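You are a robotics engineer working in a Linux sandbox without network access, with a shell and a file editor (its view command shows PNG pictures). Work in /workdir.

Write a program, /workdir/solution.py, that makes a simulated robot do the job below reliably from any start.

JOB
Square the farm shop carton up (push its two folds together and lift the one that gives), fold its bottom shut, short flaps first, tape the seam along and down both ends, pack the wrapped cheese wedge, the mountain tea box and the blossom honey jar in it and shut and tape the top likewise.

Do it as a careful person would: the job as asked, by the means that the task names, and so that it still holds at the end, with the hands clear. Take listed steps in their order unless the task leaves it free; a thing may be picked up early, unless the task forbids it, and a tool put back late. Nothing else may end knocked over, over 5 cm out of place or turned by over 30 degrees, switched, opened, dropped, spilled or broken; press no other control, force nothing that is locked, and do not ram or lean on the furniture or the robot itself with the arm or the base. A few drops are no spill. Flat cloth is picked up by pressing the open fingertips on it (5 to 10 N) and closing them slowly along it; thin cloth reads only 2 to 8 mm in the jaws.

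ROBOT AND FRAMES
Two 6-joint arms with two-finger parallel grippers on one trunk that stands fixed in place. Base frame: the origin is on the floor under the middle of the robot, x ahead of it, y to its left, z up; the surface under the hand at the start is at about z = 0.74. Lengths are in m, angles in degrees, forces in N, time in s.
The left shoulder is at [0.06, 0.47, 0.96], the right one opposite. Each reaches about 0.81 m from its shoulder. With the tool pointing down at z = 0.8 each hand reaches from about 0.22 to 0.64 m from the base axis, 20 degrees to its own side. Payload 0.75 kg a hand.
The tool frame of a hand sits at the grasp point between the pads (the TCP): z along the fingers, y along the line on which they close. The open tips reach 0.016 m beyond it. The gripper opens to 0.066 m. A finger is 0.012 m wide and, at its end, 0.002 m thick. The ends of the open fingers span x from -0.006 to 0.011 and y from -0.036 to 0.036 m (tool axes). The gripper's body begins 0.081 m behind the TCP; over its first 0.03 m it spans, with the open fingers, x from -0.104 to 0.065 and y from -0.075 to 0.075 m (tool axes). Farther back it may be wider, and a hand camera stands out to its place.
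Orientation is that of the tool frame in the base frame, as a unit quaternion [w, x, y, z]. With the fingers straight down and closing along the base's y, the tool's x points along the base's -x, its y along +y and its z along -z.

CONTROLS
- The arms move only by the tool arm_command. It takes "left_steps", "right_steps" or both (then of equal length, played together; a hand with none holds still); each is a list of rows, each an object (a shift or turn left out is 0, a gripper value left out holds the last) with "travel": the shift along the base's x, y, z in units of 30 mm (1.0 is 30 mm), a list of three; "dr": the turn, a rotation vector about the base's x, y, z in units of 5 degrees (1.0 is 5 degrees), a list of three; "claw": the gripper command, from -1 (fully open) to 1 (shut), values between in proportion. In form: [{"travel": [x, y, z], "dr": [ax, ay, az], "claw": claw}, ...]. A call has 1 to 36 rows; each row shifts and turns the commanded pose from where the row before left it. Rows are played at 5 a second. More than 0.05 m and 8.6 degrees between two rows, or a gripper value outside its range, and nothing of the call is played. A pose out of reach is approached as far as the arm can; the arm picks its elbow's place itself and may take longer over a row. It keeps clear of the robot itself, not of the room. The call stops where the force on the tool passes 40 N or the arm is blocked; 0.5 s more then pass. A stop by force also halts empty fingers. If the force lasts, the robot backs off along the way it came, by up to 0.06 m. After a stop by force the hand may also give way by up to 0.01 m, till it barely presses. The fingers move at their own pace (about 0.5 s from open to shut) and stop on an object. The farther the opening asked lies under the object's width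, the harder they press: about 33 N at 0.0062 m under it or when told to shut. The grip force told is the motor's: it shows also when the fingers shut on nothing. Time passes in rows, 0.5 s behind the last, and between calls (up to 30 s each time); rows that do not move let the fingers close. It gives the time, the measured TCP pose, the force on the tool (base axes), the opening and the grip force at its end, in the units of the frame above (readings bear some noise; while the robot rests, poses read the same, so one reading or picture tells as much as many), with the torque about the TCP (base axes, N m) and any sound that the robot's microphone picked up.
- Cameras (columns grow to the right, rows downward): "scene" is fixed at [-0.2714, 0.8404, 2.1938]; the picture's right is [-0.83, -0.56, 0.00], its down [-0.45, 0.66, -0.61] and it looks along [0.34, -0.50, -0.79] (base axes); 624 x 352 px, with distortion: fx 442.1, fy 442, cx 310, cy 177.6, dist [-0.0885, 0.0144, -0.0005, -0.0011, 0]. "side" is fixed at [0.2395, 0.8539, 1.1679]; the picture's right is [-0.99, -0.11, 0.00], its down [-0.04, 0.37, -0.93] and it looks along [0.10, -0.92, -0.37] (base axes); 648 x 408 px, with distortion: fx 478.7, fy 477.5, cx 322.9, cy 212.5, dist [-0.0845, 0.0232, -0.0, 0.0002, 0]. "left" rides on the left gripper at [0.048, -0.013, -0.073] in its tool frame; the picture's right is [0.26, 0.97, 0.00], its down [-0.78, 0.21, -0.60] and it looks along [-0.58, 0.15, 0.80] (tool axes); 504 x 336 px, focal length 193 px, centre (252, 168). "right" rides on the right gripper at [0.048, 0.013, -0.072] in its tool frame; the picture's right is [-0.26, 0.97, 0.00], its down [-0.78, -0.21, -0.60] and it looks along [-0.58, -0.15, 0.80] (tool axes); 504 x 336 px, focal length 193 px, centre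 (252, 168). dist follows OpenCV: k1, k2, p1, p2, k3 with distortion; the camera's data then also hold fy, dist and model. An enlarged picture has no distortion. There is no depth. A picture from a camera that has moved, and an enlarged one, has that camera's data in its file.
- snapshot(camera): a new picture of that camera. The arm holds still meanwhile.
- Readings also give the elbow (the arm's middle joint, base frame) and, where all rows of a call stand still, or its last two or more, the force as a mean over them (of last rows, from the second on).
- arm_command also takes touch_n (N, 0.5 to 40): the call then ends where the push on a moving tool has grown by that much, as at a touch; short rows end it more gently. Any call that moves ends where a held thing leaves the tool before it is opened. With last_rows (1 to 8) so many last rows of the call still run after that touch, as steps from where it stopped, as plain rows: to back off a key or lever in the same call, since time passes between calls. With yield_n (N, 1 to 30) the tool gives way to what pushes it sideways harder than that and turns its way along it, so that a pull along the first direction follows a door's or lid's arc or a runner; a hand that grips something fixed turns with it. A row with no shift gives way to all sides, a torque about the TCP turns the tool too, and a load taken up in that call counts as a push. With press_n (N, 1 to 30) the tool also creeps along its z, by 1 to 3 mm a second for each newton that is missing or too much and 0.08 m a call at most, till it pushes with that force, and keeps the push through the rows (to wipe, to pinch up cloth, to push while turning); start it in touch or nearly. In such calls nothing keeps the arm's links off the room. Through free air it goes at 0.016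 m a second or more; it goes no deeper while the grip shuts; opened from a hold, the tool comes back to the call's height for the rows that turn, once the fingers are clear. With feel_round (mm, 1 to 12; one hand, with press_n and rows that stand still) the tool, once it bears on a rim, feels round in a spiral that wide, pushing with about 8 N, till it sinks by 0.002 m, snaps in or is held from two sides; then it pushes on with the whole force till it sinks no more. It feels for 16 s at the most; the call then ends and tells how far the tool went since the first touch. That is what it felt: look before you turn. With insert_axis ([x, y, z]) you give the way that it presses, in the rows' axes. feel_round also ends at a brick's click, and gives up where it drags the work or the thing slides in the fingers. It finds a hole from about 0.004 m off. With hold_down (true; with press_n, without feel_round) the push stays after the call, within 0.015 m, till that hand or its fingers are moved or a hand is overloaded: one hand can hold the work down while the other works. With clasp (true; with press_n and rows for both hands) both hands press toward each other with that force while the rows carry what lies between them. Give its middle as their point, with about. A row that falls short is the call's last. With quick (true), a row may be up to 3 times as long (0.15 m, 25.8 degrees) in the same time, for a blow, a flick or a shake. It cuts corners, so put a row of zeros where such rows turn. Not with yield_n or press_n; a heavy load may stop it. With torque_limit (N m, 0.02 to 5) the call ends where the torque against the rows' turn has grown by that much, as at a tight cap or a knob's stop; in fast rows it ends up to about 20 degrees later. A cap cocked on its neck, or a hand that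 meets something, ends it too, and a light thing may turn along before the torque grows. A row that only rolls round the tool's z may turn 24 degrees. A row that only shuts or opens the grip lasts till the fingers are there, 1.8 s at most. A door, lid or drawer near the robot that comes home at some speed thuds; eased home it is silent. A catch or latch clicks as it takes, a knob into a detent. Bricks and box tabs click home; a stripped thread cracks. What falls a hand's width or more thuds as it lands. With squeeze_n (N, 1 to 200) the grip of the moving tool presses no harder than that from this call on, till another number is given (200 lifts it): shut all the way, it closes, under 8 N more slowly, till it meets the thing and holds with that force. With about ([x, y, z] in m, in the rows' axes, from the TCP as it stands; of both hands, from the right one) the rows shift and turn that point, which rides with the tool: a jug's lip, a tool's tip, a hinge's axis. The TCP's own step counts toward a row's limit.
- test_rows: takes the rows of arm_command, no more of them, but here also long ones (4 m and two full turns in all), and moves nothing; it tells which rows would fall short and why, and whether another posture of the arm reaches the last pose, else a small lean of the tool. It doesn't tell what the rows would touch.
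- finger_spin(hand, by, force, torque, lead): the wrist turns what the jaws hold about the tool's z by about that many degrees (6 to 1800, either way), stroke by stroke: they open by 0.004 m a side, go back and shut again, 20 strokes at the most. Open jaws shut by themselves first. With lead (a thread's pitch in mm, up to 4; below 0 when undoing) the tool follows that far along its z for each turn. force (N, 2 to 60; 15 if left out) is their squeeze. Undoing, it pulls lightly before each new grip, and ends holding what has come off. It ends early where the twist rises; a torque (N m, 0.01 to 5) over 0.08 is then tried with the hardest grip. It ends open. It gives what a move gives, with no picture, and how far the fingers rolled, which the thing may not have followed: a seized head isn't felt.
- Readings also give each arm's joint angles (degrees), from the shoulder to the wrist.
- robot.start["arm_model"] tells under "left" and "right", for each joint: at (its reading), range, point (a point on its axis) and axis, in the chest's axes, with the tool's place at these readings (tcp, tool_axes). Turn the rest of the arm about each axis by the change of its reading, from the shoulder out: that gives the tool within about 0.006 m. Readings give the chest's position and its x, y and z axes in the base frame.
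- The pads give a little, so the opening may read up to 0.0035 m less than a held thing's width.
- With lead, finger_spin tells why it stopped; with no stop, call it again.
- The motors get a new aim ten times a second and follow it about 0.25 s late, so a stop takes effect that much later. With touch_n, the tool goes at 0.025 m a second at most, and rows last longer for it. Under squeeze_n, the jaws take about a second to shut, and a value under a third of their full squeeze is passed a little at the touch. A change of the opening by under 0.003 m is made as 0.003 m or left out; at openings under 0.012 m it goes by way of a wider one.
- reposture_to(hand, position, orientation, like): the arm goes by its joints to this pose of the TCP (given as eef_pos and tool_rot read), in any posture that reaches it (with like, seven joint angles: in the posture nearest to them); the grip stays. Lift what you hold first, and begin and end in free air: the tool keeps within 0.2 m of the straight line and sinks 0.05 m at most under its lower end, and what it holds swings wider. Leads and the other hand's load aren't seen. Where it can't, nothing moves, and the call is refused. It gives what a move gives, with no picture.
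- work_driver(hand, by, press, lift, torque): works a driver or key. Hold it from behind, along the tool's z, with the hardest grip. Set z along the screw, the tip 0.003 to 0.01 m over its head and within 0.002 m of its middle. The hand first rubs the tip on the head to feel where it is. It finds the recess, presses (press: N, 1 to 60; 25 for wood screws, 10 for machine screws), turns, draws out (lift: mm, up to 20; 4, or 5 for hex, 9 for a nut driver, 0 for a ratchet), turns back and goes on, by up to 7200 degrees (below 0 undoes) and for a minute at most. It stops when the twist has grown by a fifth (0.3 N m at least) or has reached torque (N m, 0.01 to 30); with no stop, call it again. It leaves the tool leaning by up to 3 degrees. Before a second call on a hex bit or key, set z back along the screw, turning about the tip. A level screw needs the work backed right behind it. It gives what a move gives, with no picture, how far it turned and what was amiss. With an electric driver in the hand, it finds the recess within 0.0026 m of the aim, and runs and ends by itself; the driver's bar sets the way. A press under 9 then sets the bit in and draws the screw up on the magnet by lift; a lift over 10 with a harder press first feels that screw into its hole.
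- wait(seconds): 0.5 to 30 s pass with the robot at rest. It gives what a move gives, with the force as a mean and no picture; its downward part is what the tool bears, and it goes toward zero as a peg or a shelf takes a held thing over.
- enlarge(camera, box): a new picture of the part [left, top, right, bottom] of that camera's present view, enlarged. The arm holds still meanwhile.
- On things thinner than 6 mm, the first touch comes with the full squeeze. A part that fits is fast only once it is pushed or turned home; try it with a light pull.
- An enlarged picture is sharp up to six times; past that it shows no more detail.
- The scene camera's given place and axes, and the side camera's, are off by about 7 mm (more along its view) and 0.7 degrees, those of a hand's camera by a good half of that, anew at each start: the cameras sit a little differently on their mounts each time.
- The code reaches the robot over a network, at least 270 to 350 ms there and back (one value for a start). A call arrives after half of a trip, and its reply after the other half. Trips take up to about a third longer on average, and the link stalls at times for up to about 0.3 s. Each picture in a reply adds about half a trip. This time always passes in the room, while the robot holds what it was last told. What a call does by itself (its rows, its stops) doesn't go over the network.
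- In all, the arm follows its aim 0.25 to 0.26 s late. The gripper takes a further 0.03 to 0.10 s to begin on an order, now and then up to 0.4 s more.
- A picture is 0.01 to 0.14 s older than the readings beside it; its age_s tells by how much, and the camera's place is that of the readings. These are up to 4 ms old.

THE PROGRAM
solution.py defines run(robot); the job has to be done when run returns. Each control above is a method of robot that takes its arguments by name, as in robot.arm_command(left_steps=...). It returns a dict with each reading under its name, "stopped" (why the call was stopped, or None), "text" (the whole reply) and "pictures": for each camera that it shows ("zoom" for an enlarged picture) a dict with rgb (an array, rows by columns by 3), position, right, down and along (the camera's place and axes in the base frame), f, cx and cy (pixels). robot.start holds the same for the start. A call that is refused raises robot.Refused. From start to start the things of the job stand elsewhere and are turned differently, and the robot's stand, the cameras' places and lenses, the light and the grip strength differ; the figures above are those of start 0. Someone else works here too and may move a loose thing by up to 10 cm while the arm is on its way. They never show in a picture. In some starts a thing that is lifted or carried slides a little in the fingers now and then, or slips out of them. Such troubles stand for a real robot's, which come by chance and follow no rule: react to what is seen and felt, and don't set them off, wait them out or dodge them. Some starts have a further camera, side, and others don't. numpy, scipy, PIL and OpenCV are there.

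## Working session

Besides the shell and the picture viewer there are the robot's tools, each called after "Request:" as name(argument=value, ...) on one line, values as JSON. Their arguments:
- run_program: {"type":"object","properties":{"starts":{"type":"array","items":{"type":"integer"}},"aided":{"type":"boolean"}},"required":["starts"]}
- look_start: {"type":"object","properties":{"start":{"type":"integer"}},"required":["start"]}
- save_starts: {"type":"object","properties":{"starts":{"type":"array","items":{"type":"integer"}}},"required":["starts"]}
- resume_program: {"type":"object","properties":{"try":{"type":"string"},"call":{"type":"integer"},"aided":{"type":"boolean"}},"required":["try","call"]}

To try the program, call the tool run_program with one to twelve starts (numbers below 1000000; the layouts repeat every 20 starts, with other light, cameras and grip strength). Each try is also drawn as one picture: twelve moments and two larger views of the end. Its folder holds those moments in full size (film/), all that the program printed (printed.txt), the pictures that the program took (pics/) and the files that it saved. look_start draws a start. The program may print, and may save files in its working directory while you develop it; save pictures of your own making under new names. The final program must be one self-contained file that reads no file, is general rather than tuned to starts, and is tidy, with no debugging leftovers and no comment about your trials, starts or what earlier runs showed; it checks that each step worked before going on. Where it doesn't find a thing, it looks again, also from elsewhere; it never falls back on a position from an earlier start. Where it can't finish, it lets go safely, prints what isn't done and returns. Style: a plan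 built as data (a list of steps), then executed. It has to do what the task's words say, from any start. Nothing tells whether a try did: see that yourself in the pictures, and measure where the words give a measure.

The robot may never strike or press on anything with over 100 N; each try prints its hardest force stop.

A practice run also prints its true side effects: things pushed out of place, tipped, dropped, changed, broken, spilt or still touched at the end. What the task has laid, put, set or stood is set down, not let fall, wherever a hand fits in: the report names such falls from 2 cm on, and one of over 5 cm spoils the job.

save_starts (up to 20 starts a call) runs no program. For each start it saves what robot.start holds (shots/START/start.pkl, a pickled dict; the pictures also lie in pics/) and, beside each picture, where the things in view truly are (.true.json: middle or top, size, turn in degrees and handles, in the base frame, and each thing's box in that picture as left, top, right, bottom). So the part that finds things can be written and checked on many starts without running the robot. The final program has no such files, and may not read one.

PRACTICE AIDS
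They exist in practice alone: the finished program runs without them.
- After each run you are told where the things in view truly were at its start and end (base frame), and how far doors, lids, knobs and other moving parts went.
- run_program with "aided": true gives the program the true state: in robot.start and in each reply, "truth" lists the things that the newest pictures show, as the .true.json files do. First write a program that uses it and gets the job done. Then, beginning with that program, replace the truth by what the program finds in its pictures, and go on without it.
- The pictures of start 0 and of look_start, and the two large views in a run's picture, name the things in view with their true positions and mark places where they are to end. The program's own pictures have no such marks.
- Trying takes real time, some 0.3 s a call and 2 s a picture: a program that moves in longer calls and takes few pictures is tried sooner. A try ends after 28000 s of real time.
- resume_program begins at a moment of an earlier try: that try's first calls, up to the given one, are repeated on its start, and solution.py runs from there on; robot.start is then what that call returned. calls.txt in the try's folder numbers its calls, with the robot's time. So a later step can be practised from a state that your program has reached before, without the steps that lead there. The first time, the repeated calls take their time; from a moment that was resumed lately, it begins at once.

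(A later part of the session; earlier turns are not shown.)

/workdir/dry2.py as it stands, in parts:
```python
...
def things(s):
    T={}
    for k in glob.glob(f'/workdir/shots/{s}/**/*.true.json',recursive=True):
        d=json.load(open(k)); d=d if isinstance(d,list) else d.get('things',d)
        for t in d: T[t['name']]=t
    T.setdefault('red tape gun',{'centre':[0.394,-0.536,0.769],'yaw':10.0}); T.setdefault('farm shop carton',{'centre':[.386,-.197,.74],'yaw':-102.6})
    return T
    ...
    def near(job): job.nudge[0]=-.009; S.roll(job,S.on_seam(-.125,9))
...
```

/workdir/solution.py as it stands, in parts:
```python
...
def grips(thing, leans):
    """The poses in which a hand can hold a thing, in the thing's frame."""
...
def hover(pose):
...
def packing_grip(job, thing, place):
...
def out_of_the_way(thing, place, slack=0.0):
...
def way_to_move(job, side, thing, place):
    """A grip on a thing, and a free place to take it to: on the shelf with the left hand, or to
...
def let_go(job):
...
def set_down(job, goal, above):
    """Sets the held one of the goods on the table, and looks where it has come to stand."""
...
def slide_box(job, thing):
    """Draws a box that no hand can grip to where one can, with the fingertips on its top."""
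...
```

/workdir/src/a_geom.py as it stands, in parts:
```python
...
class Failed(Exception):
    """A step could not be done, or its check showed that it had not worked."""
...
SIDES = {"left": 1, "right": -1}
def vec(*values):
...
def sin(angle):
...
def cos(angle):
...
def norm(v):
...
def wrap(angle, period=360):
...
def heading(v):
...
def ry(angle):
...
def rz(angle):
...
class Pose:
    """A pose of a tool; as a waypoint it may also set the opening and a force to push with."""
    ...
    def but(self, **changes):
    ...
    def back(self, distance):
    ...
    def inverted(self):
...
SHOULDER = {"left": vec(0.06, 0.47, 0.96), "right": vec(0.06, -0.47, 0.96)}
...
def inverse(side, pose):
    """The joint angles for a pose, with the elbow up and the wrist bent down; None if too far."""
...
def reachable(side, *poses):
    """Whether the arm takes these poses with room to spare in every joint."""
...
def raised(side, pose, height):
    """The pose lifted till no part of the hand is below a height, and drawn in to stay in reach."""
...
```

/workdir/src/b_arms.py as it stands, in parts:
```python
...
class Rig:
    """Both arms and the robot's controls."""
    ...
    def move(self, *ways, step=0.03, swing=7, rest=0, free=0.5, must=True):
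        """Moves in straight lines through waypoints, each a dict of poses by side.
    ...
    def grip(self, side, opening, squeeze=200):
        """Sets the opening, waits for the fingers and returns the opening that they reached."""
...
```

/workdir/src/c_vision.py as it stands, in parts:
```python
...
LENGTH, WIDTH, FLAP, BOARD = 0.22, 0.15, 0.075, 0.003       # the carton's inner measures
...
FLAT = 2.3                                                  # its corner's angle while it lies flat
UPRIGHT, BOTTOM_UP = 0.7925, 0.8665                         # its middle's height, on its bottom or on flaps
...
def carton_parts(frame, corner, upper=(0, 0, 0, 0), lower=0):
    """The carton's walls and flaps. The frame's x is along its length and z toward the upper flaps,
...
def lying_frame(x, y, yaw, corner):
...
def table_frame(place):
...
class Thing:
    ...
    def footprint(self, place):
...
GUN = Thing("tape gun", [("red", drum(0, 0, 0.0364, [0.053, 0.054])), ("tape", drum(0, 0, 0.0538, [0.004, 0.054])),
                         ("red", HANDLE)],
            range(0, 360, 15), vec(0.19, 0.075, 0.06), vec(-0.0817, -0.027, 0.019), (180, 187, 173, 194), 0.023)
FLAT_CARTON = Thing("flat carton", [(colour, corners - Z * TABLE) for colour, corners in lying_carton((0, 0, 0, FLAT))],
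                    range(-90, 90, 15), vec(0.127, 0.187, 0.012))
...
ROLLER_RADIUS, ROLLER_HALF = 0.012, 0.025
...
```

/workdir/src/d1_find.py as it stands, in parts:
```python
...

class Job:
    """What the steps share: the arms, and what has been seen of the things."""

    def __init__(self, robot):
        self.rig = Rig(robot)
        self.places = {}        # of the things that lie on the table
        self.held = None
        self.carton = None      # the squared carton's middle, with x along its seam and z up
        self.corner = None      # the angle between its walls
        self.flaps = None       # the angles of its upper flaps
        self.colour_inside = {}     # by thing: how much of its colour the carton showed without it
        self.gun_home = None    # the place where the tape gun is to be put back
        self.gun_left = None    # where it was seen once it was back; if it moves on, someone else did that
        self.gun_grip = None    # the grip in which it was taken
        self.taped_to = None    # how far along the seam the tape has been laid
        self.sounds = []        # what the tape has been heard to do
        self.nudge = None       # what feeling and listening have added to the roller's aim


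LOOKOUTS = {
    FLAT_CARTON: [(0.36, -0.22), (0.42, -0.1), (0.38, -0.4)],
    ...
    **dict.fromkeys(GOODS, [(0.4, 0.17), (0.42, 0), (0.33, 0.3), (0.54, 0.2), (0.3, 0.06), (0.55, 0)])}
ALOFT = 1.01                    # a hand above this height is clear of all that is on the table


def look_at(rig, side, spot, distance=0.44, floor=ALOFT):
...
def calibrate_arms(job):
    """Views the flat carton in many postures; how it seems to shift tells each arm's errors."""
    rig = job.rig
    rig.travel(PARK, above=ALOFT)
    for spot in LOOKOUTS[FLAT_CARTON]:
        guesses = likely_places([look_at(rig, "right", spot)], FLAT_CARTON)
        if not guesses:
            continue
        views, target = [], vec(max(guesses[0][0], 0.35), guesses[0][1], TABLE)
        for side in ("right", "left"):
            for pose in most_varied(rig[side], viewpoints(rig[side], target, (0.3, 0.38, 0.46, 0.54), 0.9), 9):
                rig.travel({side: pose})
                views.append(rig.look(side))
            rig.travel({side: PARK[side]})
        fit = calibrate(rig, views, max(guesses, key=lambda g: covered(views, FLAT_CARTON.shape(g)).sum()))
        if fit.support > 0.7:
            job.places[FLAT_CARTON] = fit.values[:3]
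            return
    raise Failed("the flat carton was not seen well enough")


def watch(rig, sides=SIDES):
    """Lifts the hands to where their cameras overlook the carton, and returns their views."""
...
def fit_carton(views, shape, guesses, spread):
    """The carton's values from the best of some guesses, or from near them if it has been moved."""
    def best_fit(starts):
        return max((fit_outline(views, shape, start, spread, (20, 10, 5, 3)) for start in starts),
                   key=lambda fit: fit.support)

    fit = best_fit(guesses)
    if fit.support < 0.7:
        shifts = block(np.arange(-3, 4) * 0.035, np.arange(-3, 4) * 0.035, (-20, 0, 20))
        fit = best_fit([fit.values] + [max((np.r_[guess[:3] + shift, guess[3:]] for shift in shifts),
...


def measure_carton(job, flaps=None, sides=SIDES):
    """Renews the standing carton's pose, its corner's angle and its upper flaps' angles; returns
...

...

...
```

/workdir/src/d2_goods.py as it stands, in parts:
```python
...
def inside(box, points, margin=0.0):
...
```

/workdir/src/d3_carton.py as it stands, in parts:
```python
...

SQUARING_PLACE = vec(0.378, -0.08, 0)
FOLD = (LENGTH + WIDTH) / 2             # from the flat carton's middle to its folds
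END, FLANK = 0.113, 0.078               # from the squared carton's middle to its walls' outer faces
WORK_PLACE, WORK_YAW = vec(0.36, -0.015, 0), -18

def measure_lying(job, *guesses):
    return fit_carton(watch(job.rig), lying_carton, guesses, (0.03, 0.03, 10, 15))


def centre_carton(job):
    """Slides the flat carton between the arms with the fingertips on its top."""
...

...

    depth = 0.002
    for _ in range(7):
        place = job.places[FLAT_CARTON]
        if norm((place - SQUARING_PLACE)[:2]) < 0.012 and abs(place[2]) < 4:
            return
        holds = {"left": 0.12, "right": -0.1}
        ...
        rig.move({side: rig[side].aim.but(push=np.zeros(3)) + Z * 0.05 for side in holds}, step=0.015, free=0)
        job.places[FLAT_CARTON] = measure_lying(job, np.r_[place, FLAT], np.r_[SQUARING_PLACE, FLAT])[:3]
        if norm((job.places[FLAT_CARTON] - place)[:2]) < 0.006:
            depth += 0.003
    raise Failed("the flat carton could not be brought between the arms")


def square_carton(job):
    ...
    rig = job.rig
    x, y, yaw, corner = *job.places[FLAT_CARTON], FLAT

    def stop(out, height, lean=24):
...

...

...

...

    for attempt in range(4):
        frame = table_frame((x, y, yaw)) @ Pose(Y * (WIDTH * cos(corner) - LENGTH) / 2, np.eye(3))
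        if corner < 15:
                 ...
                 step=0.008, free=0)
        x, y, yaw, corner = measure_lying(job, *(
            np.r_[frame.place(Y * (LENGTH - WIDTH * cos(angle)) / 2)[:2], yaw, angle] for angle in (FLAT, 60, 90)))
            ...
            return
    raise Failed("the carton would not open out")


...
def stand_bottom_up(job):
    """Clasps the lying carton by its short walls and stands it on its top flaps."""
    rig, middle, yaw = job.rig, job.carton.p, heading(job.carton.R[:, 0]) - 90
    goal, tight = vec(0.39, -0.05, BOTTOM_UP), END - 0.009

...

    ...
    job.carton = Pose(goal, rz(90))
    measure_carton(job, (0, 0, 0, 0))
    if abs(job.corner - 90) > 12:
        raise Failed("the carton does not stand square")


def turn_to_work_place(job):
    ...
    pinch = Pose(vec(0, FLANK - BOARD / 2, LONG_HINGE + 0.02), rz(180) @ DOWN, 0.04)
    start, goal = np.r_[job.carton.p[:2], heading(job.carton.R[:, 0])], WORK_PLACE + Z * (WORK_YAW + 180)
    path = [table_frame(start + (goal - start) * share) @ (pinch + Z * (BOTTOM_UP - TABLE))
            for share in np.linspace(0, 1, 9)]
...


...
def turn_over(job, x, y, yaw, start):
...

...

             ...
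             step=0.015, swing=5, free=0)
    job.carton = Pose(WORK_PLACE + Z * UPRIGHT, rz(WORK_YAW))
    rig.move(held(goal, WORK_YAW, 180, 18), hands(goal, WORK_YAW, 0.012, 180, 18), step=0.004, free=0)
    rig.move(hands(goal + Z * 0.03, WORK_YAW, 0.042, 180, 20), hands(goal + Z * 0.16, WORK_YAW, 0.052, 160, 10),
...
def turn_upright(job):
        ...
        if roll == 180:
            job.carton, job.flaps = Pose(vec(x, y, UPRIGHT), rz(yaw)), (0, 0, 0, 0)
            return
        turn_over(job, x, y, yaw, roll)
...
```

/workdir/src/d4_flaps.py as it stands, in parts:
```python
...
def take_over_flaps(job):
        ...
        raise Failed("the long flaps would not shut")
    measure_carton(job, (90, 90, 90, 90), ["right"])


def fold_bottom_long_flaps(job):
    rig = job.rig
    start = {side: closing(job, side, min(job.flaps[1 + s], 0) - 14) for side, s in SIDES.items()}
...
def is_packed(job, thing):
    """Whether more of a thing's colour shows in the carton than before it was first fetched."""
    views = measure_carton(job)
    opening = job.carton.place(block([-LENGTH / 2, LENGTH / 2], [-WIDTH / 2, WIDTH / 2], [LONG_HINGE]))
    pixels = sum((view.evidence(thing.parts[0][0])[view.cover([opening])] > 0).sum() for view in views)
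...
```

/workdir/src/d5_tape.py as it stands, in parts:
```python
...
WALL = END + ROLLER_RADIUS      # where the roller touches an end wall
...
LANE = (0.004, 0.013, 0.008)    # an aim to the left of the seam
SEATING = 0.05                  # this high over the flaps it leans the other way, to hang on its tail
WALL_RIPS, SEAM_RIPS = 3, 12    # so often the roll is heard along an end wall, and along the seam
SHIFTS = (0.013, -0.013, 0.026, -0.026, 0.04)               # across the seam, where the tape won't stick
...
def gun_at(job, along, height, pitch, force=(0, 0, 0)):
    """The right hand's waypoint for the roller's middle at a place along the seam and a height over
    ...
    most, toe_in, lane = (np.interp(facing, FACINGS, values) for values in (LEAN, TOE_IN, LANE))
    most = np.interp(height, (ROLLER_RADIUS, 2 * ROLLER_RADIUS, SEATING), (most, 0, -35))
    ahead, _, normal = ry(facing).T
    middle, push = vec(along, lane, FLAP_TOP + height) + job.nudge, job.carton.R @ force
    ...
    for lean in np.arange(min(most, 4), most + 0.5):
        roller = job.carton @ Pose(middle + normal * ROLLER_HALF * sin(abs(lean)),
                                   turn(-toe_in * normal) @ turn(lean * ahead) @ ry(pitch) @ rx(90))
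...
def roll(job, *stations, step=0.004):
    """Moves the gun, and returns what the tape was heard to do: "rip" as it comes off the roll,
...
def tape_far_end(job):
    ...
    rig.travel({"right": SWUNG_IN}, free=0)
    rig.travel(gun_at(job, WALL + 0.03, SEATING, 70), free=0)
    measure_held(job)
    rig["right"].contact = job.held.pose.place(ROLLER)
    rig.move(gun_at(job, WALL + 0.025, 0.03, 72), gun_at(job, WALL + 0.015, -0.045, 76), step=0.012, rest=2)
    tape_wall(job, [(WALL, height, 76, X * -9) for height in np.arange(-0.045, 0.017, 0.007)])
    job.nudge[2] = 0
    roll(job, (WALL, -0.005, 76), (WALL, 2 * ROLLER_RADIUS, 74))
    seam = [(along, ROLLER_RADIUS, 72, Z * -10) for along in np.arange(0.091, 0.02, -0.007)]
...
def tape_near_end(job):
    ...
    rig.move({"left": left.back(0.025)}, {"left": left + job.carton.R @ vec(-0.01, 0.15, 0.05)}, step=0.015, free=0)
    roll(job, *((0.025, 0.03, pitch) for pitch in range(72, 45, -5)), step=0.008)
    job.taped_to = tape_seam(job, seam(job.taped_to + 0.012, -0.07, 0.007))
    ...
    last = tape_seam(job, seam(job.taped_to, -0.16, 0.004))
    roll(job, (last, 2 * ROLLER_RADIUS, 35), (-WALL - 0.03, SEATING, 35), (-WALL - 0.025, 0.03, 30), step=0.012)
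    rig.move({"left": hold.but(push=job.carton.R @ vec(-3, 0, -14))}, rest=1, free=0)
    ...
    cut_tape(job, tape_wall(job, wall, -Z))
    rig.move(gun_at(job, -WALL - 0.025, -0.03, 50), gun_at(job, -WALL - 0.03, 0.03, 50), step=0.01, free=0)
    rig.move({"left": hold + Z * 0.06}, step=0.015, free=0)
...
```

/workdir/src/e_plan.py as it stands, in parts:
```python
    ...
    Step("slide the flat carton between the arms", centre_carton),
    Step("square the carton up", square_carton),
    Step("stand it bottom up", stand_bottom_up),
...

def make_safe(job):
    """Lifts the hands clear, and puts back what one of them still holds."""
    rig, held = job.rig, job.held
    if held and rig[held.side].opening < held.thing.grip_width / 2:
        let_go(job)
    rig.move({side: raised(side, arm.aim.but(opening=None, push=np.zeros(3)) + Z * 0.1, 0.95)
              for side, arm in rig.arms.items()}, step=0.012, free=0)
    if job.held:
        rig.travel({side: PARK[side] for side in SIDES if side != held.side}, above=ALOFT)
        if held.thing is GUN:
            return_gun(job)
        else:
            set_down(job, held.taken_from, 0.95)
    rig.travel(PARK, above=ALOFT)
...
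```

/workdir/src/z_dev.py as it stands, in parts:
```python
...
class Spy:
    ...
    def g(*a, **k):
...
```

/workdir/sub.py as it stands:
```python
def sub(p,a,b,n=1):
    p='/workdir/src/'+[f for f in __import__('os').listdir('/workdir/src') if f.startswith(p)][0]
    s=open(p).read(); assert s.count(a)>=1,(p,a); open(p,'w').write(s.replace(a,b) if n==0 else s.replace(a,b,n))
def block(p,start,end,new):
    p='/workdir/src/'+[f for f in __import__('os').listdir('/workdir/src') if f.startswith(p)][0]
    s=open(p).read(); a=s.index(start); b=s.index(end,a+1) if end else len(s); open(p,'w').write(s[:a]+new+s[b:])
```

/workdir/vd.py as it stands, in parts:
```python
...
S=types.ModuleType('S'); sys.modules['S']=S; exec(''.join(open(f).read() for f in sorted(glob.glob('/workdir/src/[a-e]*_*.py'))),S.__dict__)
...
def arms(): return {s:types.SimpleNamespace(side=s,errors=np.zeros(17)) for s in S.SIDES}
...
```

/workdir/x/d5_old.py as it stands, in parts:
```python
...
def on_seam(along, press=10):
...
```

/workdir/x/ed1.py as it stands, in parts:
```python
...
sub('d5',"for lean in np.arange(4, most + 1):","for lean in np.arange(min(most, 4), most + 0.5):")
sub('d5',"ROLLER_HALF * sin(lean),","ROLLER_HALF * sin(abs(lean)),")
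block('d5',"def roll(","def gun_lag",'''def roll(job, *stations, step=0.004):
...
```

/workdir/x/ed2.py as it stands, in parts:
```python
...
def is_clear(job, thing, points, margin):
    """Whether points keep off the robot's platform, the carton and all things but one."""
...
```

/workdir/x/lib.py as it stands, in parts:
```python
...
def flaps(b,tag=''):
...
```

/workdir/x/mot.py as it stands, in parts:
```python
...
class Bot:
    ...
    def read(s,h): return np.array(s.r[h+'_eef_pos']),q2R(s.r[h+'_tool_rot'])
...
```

```bash
cd /workdir; cat > x/ed3.py <<'E'
import sys; sys.path.insert(0,'/workdir')
from sub import *
block('d1',"class Job:","LOOKOUTS =",'''class Job:
    """What the steps share: the arms, and what has been seen of the things."""

    def __init__(self, robot):
        self.rig = Rig(robot)
        self.places = {}            # of the things that lie on the table
        self.held = None
        self.lying = None           # the lying carton's place, and the angle between its walls
        self.carton = None          # the standing carton's middle, with x along its seam and z up
        self.flaps = (0, 0, 0, 0)   # the angles of its upper flaps
        self.colour_inside = {}     # by thing: how much of its colour the carton showed without it
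        self.gun_home = None        # the place where the tape gun is to be put back
        self.gun_left = None        # where it was seen once back; if it moves on, someone else did that
        self.gun_grip = None        # the grip in which it was taken
        self.taped_to = None        # how far along the seam the tape has been laid
        self.sounds = []            # what the tape has been heard to do
        self.nudge = None           # what feeling and listening have added to the roller's aim


''')
sub('d1',"            job.places[FLAT_CARTON] = fit.values[:3]\n","            job.places[FLAT_CARTON], job.lying = fit.values[:3], np.r_[fit.values[:3], FLAT]\n")
sub('d1',"(-20, 0, 20))","(-40, -20, 0, 20, 40))")
block('d1',"def measure_carton(",None,'''def measure_lying(job):
    """Renews the lying carton's values. It may have been slid to its place, and opened out."""
    def opened(lying, corner):
        return np.r_[table_frame(lying).place(Y * WIDTH * (cos(lying[3]) - cos(corner)) / 2)[:2], lying[2], corner]

    guesses = [opened(lying, corner) for lying in (job.lying, np.r_[SQUARING_PLACE, FLAT]) for corner in (FLAT, 60, 90)]
    job.lying = fit_carton(watch(job.rig), lying_carton, guesses, (0.03, 0.03, 10, 15))


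def measure_carton(job, *flaps, sides=SIDES):
    """Renews the standing carton's pose and its upper flaps' angles, from guesses at those; returns
    the views that they were taken from."""
    height = job.carton.p[2]

    def shape(values):
        frame = Pose(vec(values[0], values[1], height), rz(values[2]))
        return carton_parts(frame, values[3], values[4:], 90 * (height < BOTTOM_UP))

    guesses = [np.r_[job.carton.p[:2], heading(job.carton.R[:, 0]), 90, angles] for angles in flaps or [job.flaps]]
    views = watch(job.rig, sides)
    x, y, yaw, corner, *job.flaps = fit_carton(views, shape, guesses, (0.03, 0.03, 10, 3, 10, 10, 10, 10))
    job.carton = Pose(vec(x, y, height), rz(yaw))
    if abs(corner - 90) > 12:
        raise Failed("the carton does not stand square")
    return views


def look_again(job):
    """Renews what is known of the carton after a step that may have been left half done."""
    if job.carton:
        right, _, left, _ = job.flaps
        measure_carton(job, *((a, short, b, short) for a, b in ((right, left), (55, left), (55, 55), (90, 90))
                              for short in (0, 85)))
    elif job.lying is not None:
        measure_lying(job)
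''')
sub('d1',"ALOFT = 1.01                    # a hand above this height is clear of all that is on the table\n","ALOFT = 1.01                    # a hand above this height is clear of all that is on the table\nSQUARING_PLACE = vec(0.378, -0.08, 0)\n")
sub('d3',"SQUARING_PLACE = vec(0.378, -0.08, 0)\n","")
sub('d3',"FOLD = (LENGTH + WIDTH) / 2             # from the flat carton's middle to its folds\n","")
block('d3',"def measure_lying(","def centre_carton","")
sub('d3',"""    depth = 0.002
    for _ in range(7):
        place = job.places[FLAT_CARTON]
        if norm((place - SQUARING_PLACE)[:2]) < 0.012 and abs(place[2]) < 4:
""","""    job.places.pop(FLAT_CARTON, None)
    depth = 0.002
    for _ in range(7):
        place = job.lying[:3]
        if norm((place - SQUARING_PLACE)[:2]) < 0.012 and abs(place[2]) < 4 or job.lying[3] > 15:
""")
sub('d3',"""        job.places[FLAT_CARTON] = measure_lying(job, np.r_[place, FLAT], np.r_[SQUARING_PLACE, FLAT])[:3]
        if norm((job.places[FLAT_CARTON] - place)[:2]) < 0.006:
""","""        measure_lying(job)
        if norm(job.lying[:2] - place[:2]) < 0.006:
""")
sub('d3',"    x, y, yaw, corner = *job.places[FLAT_CARTON], FLAT\n","")
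sub('d3',"""        frame = table_frame((x, y, yaw)) @ Pose(Y""","""        corner = job.lying[3]
        frame = table_frame(job.lying) @ Pose(Y""")
block('d3',"        x, y, yaw, corner = measure_lying(","    raise Failed(\"the carton would not open","""        measure_lying(job)
        if job.lying[3] > 80:
            return
""")
sub('d3',"    rig, middle, yaw = job.rig, job.carton.p, heading(job.carton.R[:, 0]) - 90\n","    if job.carton:\n        measure_carton(job)\n        return\n    rig, middle, yaw = job.rig, lying_frame(*job.lying).p, job.lying[2]\n")
sub('d3',"""    measure_carton(job, (0, 0, 0, 0))
    if abs(job.corner - 90) > 12:
        raise Failed("the carton does not stand square")
""","""    measure_carton(job)
""")
sub('d3',"""    start, goal = np.r_[job.carton.p[:2], heading(job.carton.R[:, 0])], WORK_PLACE + Z * (WORK_YAW + 180)
""","""    start = np.r_[job.carton.p[:2], 120 + wrap(heading(job.carton.R[:, 0]) - 120, 180)]
    goal = WORK_PLACE + Z * (WORK_YAW + 180)
""")
sub('d3',"    job.carton = Pose(WORK_PLACE + Z * UPRIGHT, rz(WORK_YAW))\n","    job.carton, job.flaps = Pose(WORK_PLACE + Z * UPRIGHT, rz(WORK_YAW)), (0, 0, 0, 0)\n")
sub('d3',"            job.carton, job.flaps = Pose(vec(x, y, UPRIGHT), rz(yaw)), (0, 0, 0, 0)\n","            job.carton = Pose(vec(x, y, UPRIGHT), rz(yaw))\n")
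sub('d4','measure_carton(job, (90, 90, 90, 90), ["right"])','measure_carton(job, (90, 90, 90, 90), sides=["right"])')
sub('d4',"def fold_bottom_long_flaps(job):\n",'def fold_both_long_flaps(job):\n    """Folds both long flaps at once, so that their pushes cancel."""\n')
sub('d4',"""    rig = job.rig
    start = {side: job.flaps[1 + s] - 17 for""","""    if job.flaps[2] > 35:
        fold_both_long_flaps(job)
        return
    rig = job.rig
    start = {side: min(job.flaps[1 + s], 0) - 17 for""")
sub('e_',"fold_bottom_long_flaps","fold_both_long_flaps")
sub('e_','square_carton),','square_carton, back=1),')
block('e_',"def make_safe(","    if job.held:\n        rig.travel",'''def make_safe(job):
    """Lifts the hands clear, and puts back what one of them still holds."""
    rig, held = job.rig, job.held
    if held and rig[held.side].opening < held.thing.grip_width / 2:
        let_go(job)
    for side, arm in rig.arms.items():
        if not (job.held and held.side == side):
            rig.grip(side, max(arm.opening, 0.02))
    drawn = {side: arm.aim.but(opening=None, push=np.zeros(3)).back(0.03) for side, arm in rig.arms.items()}
    rig.move(drawn, {side: raised(side, pose + Z * 0.08, 0.96) for side, pose in drawn.items()}, step=0.012, free=0)
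''')
sub('e_',"set_down(job, held.taken_from, 0.95)","set_down(job, held.taken_from)")
sub('e_',"""                make_safe(job)
                break
            except Failed as failure:
                print(f"Could not clear the hands: {failure}.")""","""                make_safe(job)
                look_again(job)
                break
            except Failed as failure:
                print(f"Could not clear the hands and look again: {failure}.")""")
E
python3 x/ed3.py; sed -i "s/^_wrap('overlap'.*/_wrap('is_packed', lambda r, job, t: say('   packed', t.name, r, job.colour_inside[t]))/" src/z_dev.py; cat dry2.py
```

```text
"""kinematic dry run of solution.py with vision replaced by nominal values: python3 dry2.py [starts]"""
import sys,os,pickle,types,numpy as np,time,glob,json
from scipy.spatial.transform import Rotation as Ro
def things(s):
    T={}
    for k in glob.glob(f'/workdir/shots/{s}/**/*.true.json',recursive=True):
        d=json.load(open(k)); d=d if isinstance(d,list) else d.get('things',d)
        for t in d: T[t['name']]=t
    T.setdefault('red tape gun',{'centre':[0.394,-0.536,0.769],'yaw':10.0}); T.setdefault('farm shop carton',{'centre':[.386,-.197,.74],'yaw':-102.6})
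    return T
def dry(st):
    d=pickle.load(open(f'/workdir/shots/{st}/start.pkl','rb')); T=things(st); os.makedirs('/tmp/dry',exist_ok=True); os.chdir('/tmp/dry')
    S=types.ModuleType('S'); sys.modules['S']=S; exec(compile(open('/workdir/solution.py').read(),'solution.py','exec'),S.__dict__)
    W={th:np.r_[T[n]['centre'][:2],T[n]['yaw']] for n,th in(('wrapped cheese wedge',S.CHEESE),('mountain tea box',S.TEA),('blossom honey jar',S.JAR),('red tape gun',S.GUN),('farm shop carton',S.FLAT_CARTON))}
    W[S.GUN][:2]+=(S.rz(W[S.GUN][2])@[.0367,.0098,0])[:2]; c=W[S.FLAT_CARTON]; c[:2]+=(S.rz(c[2])@[.075,0,0])[:2]; c[2]+=90
    S.Rig.look=lambda self,side:types.SimpleNamespace(truth={},tool=self[side].pose,saturation=0,value=0,past_fingers=np.zeros(1),project=lambda p:p)
    def search(views,th,known=None):
        if known is not None: W[th]=np.array(known,float)
        return W[th].copy()
    S.search=search; S.likely_places=lambda v,th:[W[th]]; S.covered=lambda *a:np.zeros(1)
    S.calibrate=lambda rig,v,g:types.SimpleNamespace(values=g,support=1); S.fit_carton=lambda v,sh,g,sp:g[-1]
    sb=S.slide_box
    def slide(job,th):
        r=sb(job,th)
        return r
    mv=S.Rig.move
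    S.measure_held=lambda job:None; S.overlap=lambda *a:1; S.sample=lambda im,p:np.zeros(p.shape[:-1]); cnt=__import__('itertools').count()
    def near(job): job.nudge[0]=-.009; S.roll(job,S.on_seam(-.125,9))
    S.feel_for_near_edge=near
    pu=S.pick_up; width=[0.003]
    def pick(job,side,th,*a): width[0]=th.grip_width; S.say('   pick',side,th.name,job.places[th]); r=pu(job,side,th,*a); width[0]=0.003; return r
    S.pick_up=pick
    fd=S.find
    def find(job,*th):
        f=sys._getframe(1)
        if f.f_code.co_name=='slide_box': W[th[0]]=W[th[0]]+f.f_locals['shift']; S.say('   slid',th[0].name,f.f_locals['side'],f.f_locals['tilt'],f.f_locals['shift'])
        return fd(job,*th)
    S.find=find
    lim=np.array([(-170,170),(-100,68),(20,170),(-170,170),(11,122),(-172,172)])
    class Rb:
        Refused=ValueError
        def __init__(s):
            s.r=dict(d,stopped=None,text='chest axes ]] heard: rip snap',clock=0); s.start=dict(s.r); s.bad={}
            s.P={h:S.Pose(np.array(d[h+'_eef_pos']),Ro.from_quat(np.roll(d[h+'_tool_rot'],-1)).as_matrix()) for h in('left','right')}
        def arm_command(s,**k):
            n=max(len(k.get(h+'_steps',[])) for h in('left','right')); bad=set(); gap=1
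            for i in range(n):
              for h in('left','right'):
                if h+'_steps' not in k: continue
                row=k[h+'_steps'][i]; q0=S.inverse(h,s.P[h])
                P=S.Pose(s.P[h].p+0.03*np.array(row.get('travel',[0,0,0])),S.turn(5*np.array(row.get('dr',[0,0,0])))@s.P[h].R); q=S.inverse(h,P)
                if q is None: bad.add(h+' reach'); P=S.raised(h,P,0); q=S.inverse(h,P)
                s.P[h]=P
                for j in np.where((q<lim[:,0])|(q>lim[:,1]))[0]: bad.add('%s q%d=%d'%(h,j+1,round(q[j]/5)*5))
                if np.abs(q-q0).max()>25: bad.add(h+' jump')
                s.r[h+'_eef_pos']=P.p; s.r[h+'_tool_rot']=np.roll(Ro.from_matrix(P.R).as_quat(),1); s.r[h+'_joint angles']=np.insert(q*S.JOINT_SIGN[h],2,0)
                if 'claw' in row: s.r[h+'_grip_width']=max((1-row['claw'])*0.033,width[0])
              gap=min(gap,np.linalg.norm(s.P['left'].place(H)[:,None]-s.P['right'].place(H),axis=2).min())
            if gap<.03: bad.add('gap %.3f'%gap)
            if bad: S.say('   !!! c%d'%(S.SPY.n+1),sorted(bad))
            F=[f.name for f in __import__('traceback').extract_stack()]
            s.r['clock']+=0.2*n+1
            return dict(s.r,text='chest axes ]]'+((' heard: snap' if 'cut_tape' in F else ' heard: rip') if 'roll' in F else ''))
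        def wait(s,**k): return dict(s.r,text='')
    H=np.r_[S.HAND_POINTS[16:],S.block([-.092,-.05],[-.022,.022],[-.1,-.143])]
    S.JOINT_PLAY*=0; S.JOINT_SAG*=0; S.JOINT_GIVE*=0
    t=time.time(); rb=Rb(); S.run(rb); print(st,'cpu %.0f'%(time.time()-t),'clock %.0f'%rb.r['clock'])
    for l in open('log.txt'):
        if l.startswith('=='): cur=l.strip()
        if '!!!' in l or 'FAILED' in l or 'Error' in l or 'slid ' in l or ('pick' in l and '-v' in sys.argv): print('  ',cur[:22],l.strip())
for a in sys.argv[1:]:
    if a.isdigit(): dry(int(a))
```

```bash
cd /workdir; python3 - <<'E'
s=open('dry2.py').read()
s=s.replace("S.fit_carton=lambda v,sh,g,sp:g[-1]","""S.fit_carton=lambda v,sh,g,sp:g[{'centre_carton':3,'square_carton':-1}.get(sys._getframe(2).f_code.co_name,0)]
    seen=set(); S.is_packed=lambda job,t:t in seen or seen.add(t)""")
s=s.replace("    def near(job): job.nudge[0]=-.009; S.roll(job,S.on_seam(-.125,9))\n    S.feel_for_near_edge=near\n","")
open('dry2.py','w').write(s)
E
python3 build.py; python3 dry2.py 0 1 14 2>&1 | tail -40
```

```text
Could not tape the bottom's far end: a move leads out of the arms' reach.
Could not tape the bottom's far end: a move leads out of the arms' reach.
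Could not tape the bottom's far end: a move leads out of the arms' reach.
Not done: tape the bottom's far end; tape the bottom's seam and near end; put the tape gun back; check the tape gun's place; check the bottom's tape; turn the carton upright; spread the top's long flaps; pack the cheese wedge; pack the tea box; pack the honey jar; fold the top's short flaps; fold the top's long flaps; take the tape gun; tape the top's far end; tape the top's seam and near end; put the tape gun back; check the tape gun's place; check the top's tape.
calls 175
0 cpu 4 clock 669
   == 5 fold the bottom's !!! c89 ['gap 0.027']
   == 9 tape the bottom's FAILED c119 a move leads out of the arms' reach ['tape_far_end:1740', 'travel:406', '_logged_move:1920']
   == 9 tape the bottom's FAILED c144 a move leads out of the arms' reach ['tape_far_end:1740', 'travel:406', '_logged_move:1920']
   == 9 tape the bottom's FAILED c169 a move leads out of the arms' reach ['tape_far_end:1740', 'travel:406', '_logged_move:1920']
Could not tape the bottom's far end: a move leads out of the arms' reach.
Could not tape the bottom's far end: a move leads out of the arms' reach.
Could not tape the bottom's far end: a move leads out of the arms' reach.
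Not done: tape the bottom's far end; tape the bottom's seam and near end; put the tape gun back; check the tape gun's place; check the bottom's tape; turn the carton upright; spread the top's long flaps; pack the cheese wedge; pack the tea box; pack the honey jar; fold the top's short flaps; fold the top's long flaps; take the tape gun; tape the top's far end; tape the top's seam and near end; put the tape gun back; check the tape gun's place; check the top's tape.
calls 191
1 cpu 4 clock 722
   == 5 fold the bottom's !!! c105 ['gap 0.027']
   == 9 tape the bottom's FAILED c135 a move leads out of the arms' reach ['tape_far_end:1740', 'travel:406', '_logged_move:1920']
   == 9 tape the bottom's FAILED c160 a move leads out of the arms' reach ['tape_far_end:1740', 'travel:406', '_logged_move:1920']
   == 9 tape the bottom's FAILED c185 a move leads out of the arms' reach ['tape_far_end:1740', 'travel:406', '_logged_move:1920']
Could not tape the bottom's far end: a move leads out of the arms' reach.
Could not tape the bottom's far end: a move leads out of the arms' reach.
Could not tape the bottom's far end: a move leads out of the arms' reach.
Not done: tape the bottom's far end; tape the bottom's seam and near end; put the tape gun back; check the tape gun's place; check the bottom's tape; turn the carton upright; spread the top's long flaps; pack the cheese wedge; pack the tea box; pack the honey jar; fold the top's short flaps; fold the top's long flaps; take the tape gun; tape the top's far end; tape the top's seam and near end; put the tape gun back; check the tape gun's place; check the top's tape.
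calls 177
14 cpu 4 clock 676
   == 5 fold the bottom's !!! c91 ['gap 0.027']
   == 9 tape the bottom's FAILED c121 a move leads out of the arms' reach ['tape_far_end:1740', 'travel:406', '_logged_move:1920']
   == 9 tape the bottom's FAILED c146 a move leads out of the arms' reach ['tape_far_end:1740', 'travel:406', '_logged_move:1920']
   == 9 tape the bottom's FAILED c171 a move leads out of the arms' reach ['tape_far_end:1740', 'travel:406', '_logged_move:1920']
```

```bash
cd /workdir; cat > t24.py <<'E'
from vd import *
from types import SimpleNamespace as N
def job(z,dx=0): return N(carton=S.Pose(S.WORK_PLACE+S.Z*z+S.X*dx,S.rz(-18)),nudge=np.zeros(3),held=N(pose=S.Pose(S.X*.01,S.ry(-44))@S.grips(S.GUN,[0])[0].inverted),rig={'right':N(errors=np.zeros(17))})
def rep(j,*st):
    h=S.gun_at(j,*st)['right']; q=S.inverse('right',h); G=h@j.held.pose; gp=np.concatenate([G.place(c) for _,c in S.GUN.parts]); P=np.r_[h.place(S.HAND_POINTS),gp]
    print(st[:3],h.p.round(2),None if q is None else q.round(),'reach %.3f'%S.norm(h.back(S.HAND).p-S.SHOULDER['right']),'zup %.2f'%G.R[2,2],'plat %.3f'%(P[P[:,0]<.19][:,2].min(initial=2)-.83),'lean',round(float(np.degrees(np.arcsin((j.carton.R.T@G.R)[0,2])))))
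for z in (S.BOTTOM_UP,S.UPRIGHT):
    j=job(z,.01)
    for st in ((.155,.05,70),(.155,.05,45),(.155,.05,30),(.15,.03,72),(.14,-.045,76),(-.155,.05,35),(-.15,.03,30),(-.125,-.016,15 if z>.8 else 24,S.X*7),(-.125,-.06,15 if z>.8 else 39,S.X*7),(-.125,-.048,51,S.X*4),(.09,.024,72),(.02,.024,72),(.025,.03,47),(-.11,.024,35)): rep(j,*st)
E
python3 t24.py
```

```text
(0.155, 0.05, 70) [0.54 0.08 1.13] None reach 0.772 zup 0.61 plat 1.170 lean -4
(0.155, 0.05, 45) [0.46 0.09 1.11] None reach 0.692 zup 0.60 plat 1.170 lean -5
(0.155, 0.05, 30) [0.42 0.09 1.08] None reach 0.633 zup 0.60 plat 1.170 lean -6
(0.15, 0.03, 72) [0.51 0.   1.14] None reach 0.621 zup 0.16 plat 1.170 lean -5
(0.14, -0.045, 76) [ 0.51 -0.02  1.07] [ 43.  28.  58.   9.  50. -33.] reach 0.555 zup 0.06 plat 1.170 lean -5
(-0.155, 0.05, 35) [0.14 0.19 1.09] None reach 0.700 zup 0.60 plat 0.194 lean -6
(-0.15, 0.03, 30) [0.11 0.13 1.08] [103.  42.  44. -64.  82.   6.] reach 0.581 zup 0.15 plat 0.177 lean -5
(-0.125, -0.016, 15) [0.07 0.04 0.99] [108.  18. 110. -97.  58.  37.] reach 0.395 zup 0.17 plat 0.109 lean 21
(-0.125, -0.06, 15) [0.07 0.04 0.95] [ 108.   24.  112. -101.   59.   45.] reach 0.388 zup 0.17 plat 0.065 lean 21
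(-0.125, -0.048, 51) [0.15 0.06 1.05] [ 88.  10.  95. -41.  36.  -4.] reach 0.452 zup 0.18 plat 0.143 lean 23
(0.09, 0.024, 72) [ 0.44 -0.    1.14] [ 51.  20.  61.  -1.  51. -24.] reach 0.549 zup 0.01 plat 1.170 lean -5
(0.02, 0.024, 72) [0.37 0.02 1.14] [ 60.  15.  68. -10.  49. -12.] reach 0.532 zup 0.01 plat 1.170 lean -5
(0.025, 0.03, 47) [0.31 0.07 1.11] [ 76.  24.  62. -43.  60.  -3.] reach 0.548 zup 0.15 plat 0.357 lean -5
(-0.11, 0.024, 35) [0.15 0.1  1.08] [ 99.  28.  69. -69.  70.  24.] reach 0.530 zup 0.01 plat 0.183 lean -5
(0.155, 0.05, 70) [0.54 0.08 1.06] None reach 0.740 zup 0.61 plat 1.170 lean -4
(0.155, 0.05, 45) [0.46 0.09 1.03] None reach 0.662 zup 0.60 plat 1.170 lean -5
(0.155, 0.05, 30) [0.42 0.09 1.  ] None reach 0.607 zup 0.60 plat 1.170 lean -6
(0.15, 0.03, 72) [0.51 0.   1.07] [ 46.  37.  42.   0.  61. -30.] reach 0.585 zup 0.16 plat 1.170 lean -5
(0.14, -0.045, 76) [ 0.51 -0.02  1.  ] [ 43.  29.  71.  11.  36. -37.] reach 0.526 zup 0.06 plat 1.170 lean -5
(-0.155, 0.05, 35) [0.14 0.19 1.01] None reach 0.675 zup 0.60 plat 0.120 lean -6
(-0.15, 0.03, 30) [0.11 0.13 1.  ] [103.  44.  56. -67.  76.  18.] reach 0.560 zup 0.15 plat 0.103 lean -5
(-0.125, -0.016, 24) [0.08 0.05 0.95] [105.  22. 111. -97.  52.  45.] reach 0.392 zup 0.18 plat 0.059 lean 21
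(-0.125, -0.06, 39) [0.12 0.05 0.94] [ 97.  19. 108. -87.  38.  41.] reach 0.400 zup 0.19 plat 0.037 lean 21
(-0.125, -0.048, 51) [0.15 0.06 0.97] [ 88.  14. 103. -56.  28.  15.] reach 0.422 zup 0.18 plat 0.069 lean 23
(0.09, 0.024, 72) [ 0.44 -0.    1.06] [ 51.  19.  76.  -1.  36. -23.] reach 0.511 zup 0.01 plat 1.170 lean -5
(0.02, 0.024, 72) [0.37 0.02 1.06] [ 60.  15.  82. -13.  35.  -8.] reach 0.493 zup 0.01 plat 1.170 lean -5
(0.025, 0.03, 47) [0.31 0.07 1.04] [ 76.  25.  75. -50.  51.   9.] reach 0.515 zup 0.15 plat 0.283 lean -5
(-0.11, 0.024, 35) [0.15 0.1  1.01] [ 99.  32.  78. -74.  66.  36.] reach 0.507 zup 0.01 plat 0.109 lean -5
```

```bash
cd /workdir; cat > x/ed4.py <<'E'
import sys; sys.path.insert(0,'/workdir')
from sub import *
sub('d5',"SEATING = 0.05                  # this high over the flaps it leans the other way, to hang on its tail\n","LIFTED = 2 * ROLLER_RADIUS      # at this height it has no lean, lest it slide off its tail\n")
sub('d5',"    most = np.interp(height, (ROLLER_RADIUS, 2 * ROLLER_RADIUS, SEATING), (most, 0, -35))\n","    most = np.interp(height, (ROLLER_RADIUS, LIFTED), (most, 0))\n")
sub('d5',"sin(abs(lean))","sin(lean)")
sub('d5',"gun_at(job, WALL + 0.03, SEATING, 70)","gun_at(job, WALL + 0.015, LIFTED, 66)")
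sub('d5',"rig.move(gun_at(job, WALL + 0.025, 0.03, 72), gun_at(job, WALL + 0.015, -0.045, 76)","rig.move(gun_at(job, WALL + 0.015, -0.045, 76)")
sub('d5',"(WALL, 2 * ROLLER_RADIUS, 74)","(WALL, LIFTED, 74)")
sub('d5',"roll(job, (last, 2 * ROLLER_RADIUS, 35), (-WALL - 0.03, SEATING, 35), (-WALL - 0.025, 0.03, 30), step=0.012)","roll(job, (last, LIFTED, 35), (-WALL - 0.025, LIFTED, 35), step=0.014)")
sub('d5',"(0.025, 0.03, pitch)","(0.025, LIFTED, pitch)")
sub('d5',"gun_at(job, -WALL - 0.03, 0.03, 50)","gun_at(job, -WALL - 0.03, 0.04, 50)")
E
python3 x/ed4.py; sed -i 's/for st in ((.155,.05,70).*: rep/for st in ((.14,.024,66),(.125,.024,74),(.091,.024,72),(-.15,.024,35),(-.155,.04,50)): rep/' t24.py; python3 t24.py; python3 build.py; python3 dry2.py 0 1 2>&1 | tail -20
```

```text
(0.14, 0.024, 66) [ 0.47 -0.01  1.13] [ 49.  21.  61.  -5.  48. -27.] reach 0.551 zup 0.01 plat 1.170 lean -5
(0.125, 0.024, 74) [ 0.48 -0.02  1.14] [ 46.  24.  54.   5.  55. -30.] reach 0.565 zup 0.01 plat 1.170 lean -5
(0.091, 0.024, 72) [ 0.44 -0.    1.14] [ 51.  20.  61.  -1.  51. -24.] reach 0.549 zup 0.01 plat 1.170 lean -5
(-0.15, 0.024, 35) [0.11 0.11 1.08] [103.  33.  62. -68.  75.  23.] reach 0.548 zup 0.01 plat 0.175 lean -5
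(-0.155, 0.04, 50) [0.14 0.1  1.13] [ 97.  24.  61. -54.  70.  19.] reach 0.551 zup 0.01 plat 0.201 lean -5
(0.14, 0.024, 66) [ 0.47 -0.01  1.06] [ 49.  21.  75.  -6.  34. -25.] reach 0.514 zup 0.01 plat 1.170 lean -5
(0.125, 0.024, 74) [ 0.48 -0.02  1.07] [ 46.  23.  70.   7.  40. -32.] reach 0.528 zup 0.01 plat 1.170 lean -5
(0.091, 0.024, 72) [ 0.44 -0.    1.06] [ 51.  19.  76.  -1.  36. -23.] reach 0.511 zup 0.01 plat 1.170 lean -5
(-0.15, 0.024, 35) [0.11 0.11 1.01] [103.  36.  71. -72.  71.  35.] reach 0.525 zup 0.01 plat 0.101 lean -5
(-0.155, 0.04, 50) [0.14 0.1  1.06] [ 97.  25.  74. -59.  62.  32.] reach 0.518 zup 0.01 plat 0.127 lean -5
The carton is packed and taped.
calls 367
0 cpu 6 clock 1278
   == 5 fold the bottom's !!! c89 ['gap 0.027']
The carton is packed and taped.
calls 383
1 cpu 6 clock 1332
   == 5 fold the bottom's !!! c105 ['gap 0.027']
```

```bash
cd /workdir; cat > t25.py <<'E'
from vd import *
from types import SimpleNamespace as N
rng=np.random.default_rng(1); out={}
class Done(Exception): pass
class R:
    def travel(s,*a,**k): raise Done
for th in S.GOODS:
  for spot in S.SHELF:
    res=[]
    for _ in range(14):
        j=N(carton=S.Pose(S.WORK_PLACE+S.Z*S.UPRIGHT,S.rz(-18)),places={},rig=R())
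        yaws=[y for y in range(0,360,30) if S.out_of_the_way(th,np.r_[spot,y]) and S.packing_grip(j,th,np.r_[spot,y])]
        if not yaws: break
        a=rng.uniform(0,360); p=np.r_[spot,rng.choice(yaws)]+np.r_[rng.uniform(.05,.1)*S.vec(S.cos(a),S.sin(a)),rng.uniform(-15,15)]
        if not S.is_clear(j,th,th.footprint(p),.005) or th.footprint(p)[:,0].min()<.19: continue
        j.places[th]=p
        if S.packing_grip(j,th,p): res.append('p')
        elif any(S.way_to_move(j,s,th,p) for s in S.SIDES): res.append('m')
        else:
            try: r=th is not S.JAR and S.slide_box(j,th)
            except Done: r=True
            res.append('s' if r else 'X%s'%p.round(2))
    print(th.name,spot,' '.join(res))
E
time python3 t25.py
```

```text
cheese wedge (0.575, 0.255) p p p p p p p p p p p p p p
cheese wedge (0.255, 0.2) 
cheese wedge (0.575, 0.16) s s s p X[  0.56   0.1  141.46] X[  0.52   0.09 313.91] p X[  0.53   0.13 155.2 ] m p s p p p
cheese wedge (0.565, 0.08) 
tea box (0.575, 0.255) p s p p p p p p p p p s p p
tea box (0.255, 0.2) 
tea box (0.575, 0.16) m p p p m p p X[  0.53   0.11 326.44] s p p m m m
tea box (0.565, 0.08) 
honey jar (0.575, 0.255) p p p p p p p p p p p p p p
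honey jar (0.255, 0.2) p p p p p m p m p
honey jar (0.575, 0.16) m p m m m m m p m p p p m p
honey jar (0.565, 0.08) 
real	0m1.945s
user	0m2.108s
sys	0m0.040s
```

```bash
cd /workdir; cat > t26.py <<'E'
from vd import *
from types import SimpleNamespace as N
js=[N(carton=S.Pose(S.WORK_PLACE+S.Z*S.UPRIGHT+d,S.rz(-18)),places={}) for d in (S.vec(.015,.012,0),S.vec(-.015,.012,0))]
for th in (S.TEA,S.JAR):
  print(th.name)
  for y in (.27,.25,.22,.2,.18,.16,.14,.12,.1,.08):
    print(y,' '.join('%3d'%sum(bool(S.out_of_the_way(th,np.r_[x,y,a]) and S.is_clear(js[0],th,th.footprint(np.r_[x,y,a]),.01) and all(S.packing_grip(j,th,np.r_[x,y,a]) for j in js)) for a in range(0,180,15)) for x in (.23,.24,.255,.27,.535,.55,.565,.575,.59,.6)))
j=js[0]; p=np.r_[.255,.2,90]
for g in S.grips(S.TEA,[15]):
    P=S.table_frame(p)@g; pts=np.r_[P.place(S.HAND_POINTS),P.back(.025).place(S.HAND_POINTS)]; L=j.carton.inverted.place(pts)
    print(S.reachable('left',P,S.hover(P)),S.inverse('left',P).round(),S.inside(S.PLATFORM,pts),[l.round(3) for l in L if S.inside(S.OPEN_CARTON[1],l[None],.006)])
E
python3 t26.py; grep -h "search" runs/079_start10/log.txt runs/083_start0/log.txt runs/083_start14/log.txt | grep -v gun | sed 's/  */ /g' | awk '{n=substr($2,2)+0; if(n>330) print}' | cut -c1-60 | awk 'NR%2==0'
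```

```text
tea box
0.27   3   3   3   1   1   3  10  12  12  12
0.25   3   3   2   1   1   3  10  12  12  12
0.22   1   2   1   0   1   3  10  12  12  10
0.2   0   1   0   0   1   3  10  12  11  10
0.18   0   0   0   0   1   3   9  11   9   9
0.16   0   0   0   0   0   1   7   9   9   7
0.14   0   0   0   0   0   2   3   4   6   4
0.12   0   0   0   0   0   0   1   0   1   0
0.1   0   0   0   0   0   0   0   0   0   0
0.08   0   0   0   0   0   0   0   0   0   0
honey jar
0.27  12  12  12   2   2  12  12  12  12  12
0.25  12  12  12   2   2  12  12  12  12  12
0.22  12  12  12   2   2  12  12  12  12  12
0.2   6  12  12   0   2  12  12  12  12  12
0.18   0   6   0   0   2  12  12  12  12  12
0.16   0   0   0   0   2  12  12  12  12  12
0.14   0   0   0   0   0  12  12  12  12  12
0.12   0   0   0   0   0   0   6   0   6   6
0.1   0   0   0   0   0   0   0   0   0   0
0.08   0   0   0   0   0   0   0   0   0   0
True [ -59.   27.  114.   10.   51. -156.] False [array([-0.122,  0.1  ,  0.104]), array([-0.087,  0.127,  0.069]), array([-0.12 ,  0.094,  0.128])]
True [-48.  18. 133. -31.  20.  70.] False []
 search c368 cheese wedge [0.577 0.256 0.756] true ([0.575, 
 search c387 tea box [ 0.257 0.201 90.02 ] true ([0.255, 0.1
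 search c406 honey jar [0.576 0.162 0.03 ] true ([0.576, 0.1
 search c416 cheese wedge [0.575 0.257 0.584] true ([0.581, 
 search c435 tea box [ 0.577 0.161 -0.094] true ([0.582, 0.1
 search c454 honey jar [ 0.254 0.202 -0.845] true ([0.261, 0
 search c410 cheese wedge [0.575 0.255 0.261] true ([0.58, 0
 search c429 tea box [0.578 0.162 0.905] true ([0.582, 0.161
 search c448 honey jar [ 0.256 0.202 -0.236] true ([0.263, 0
```

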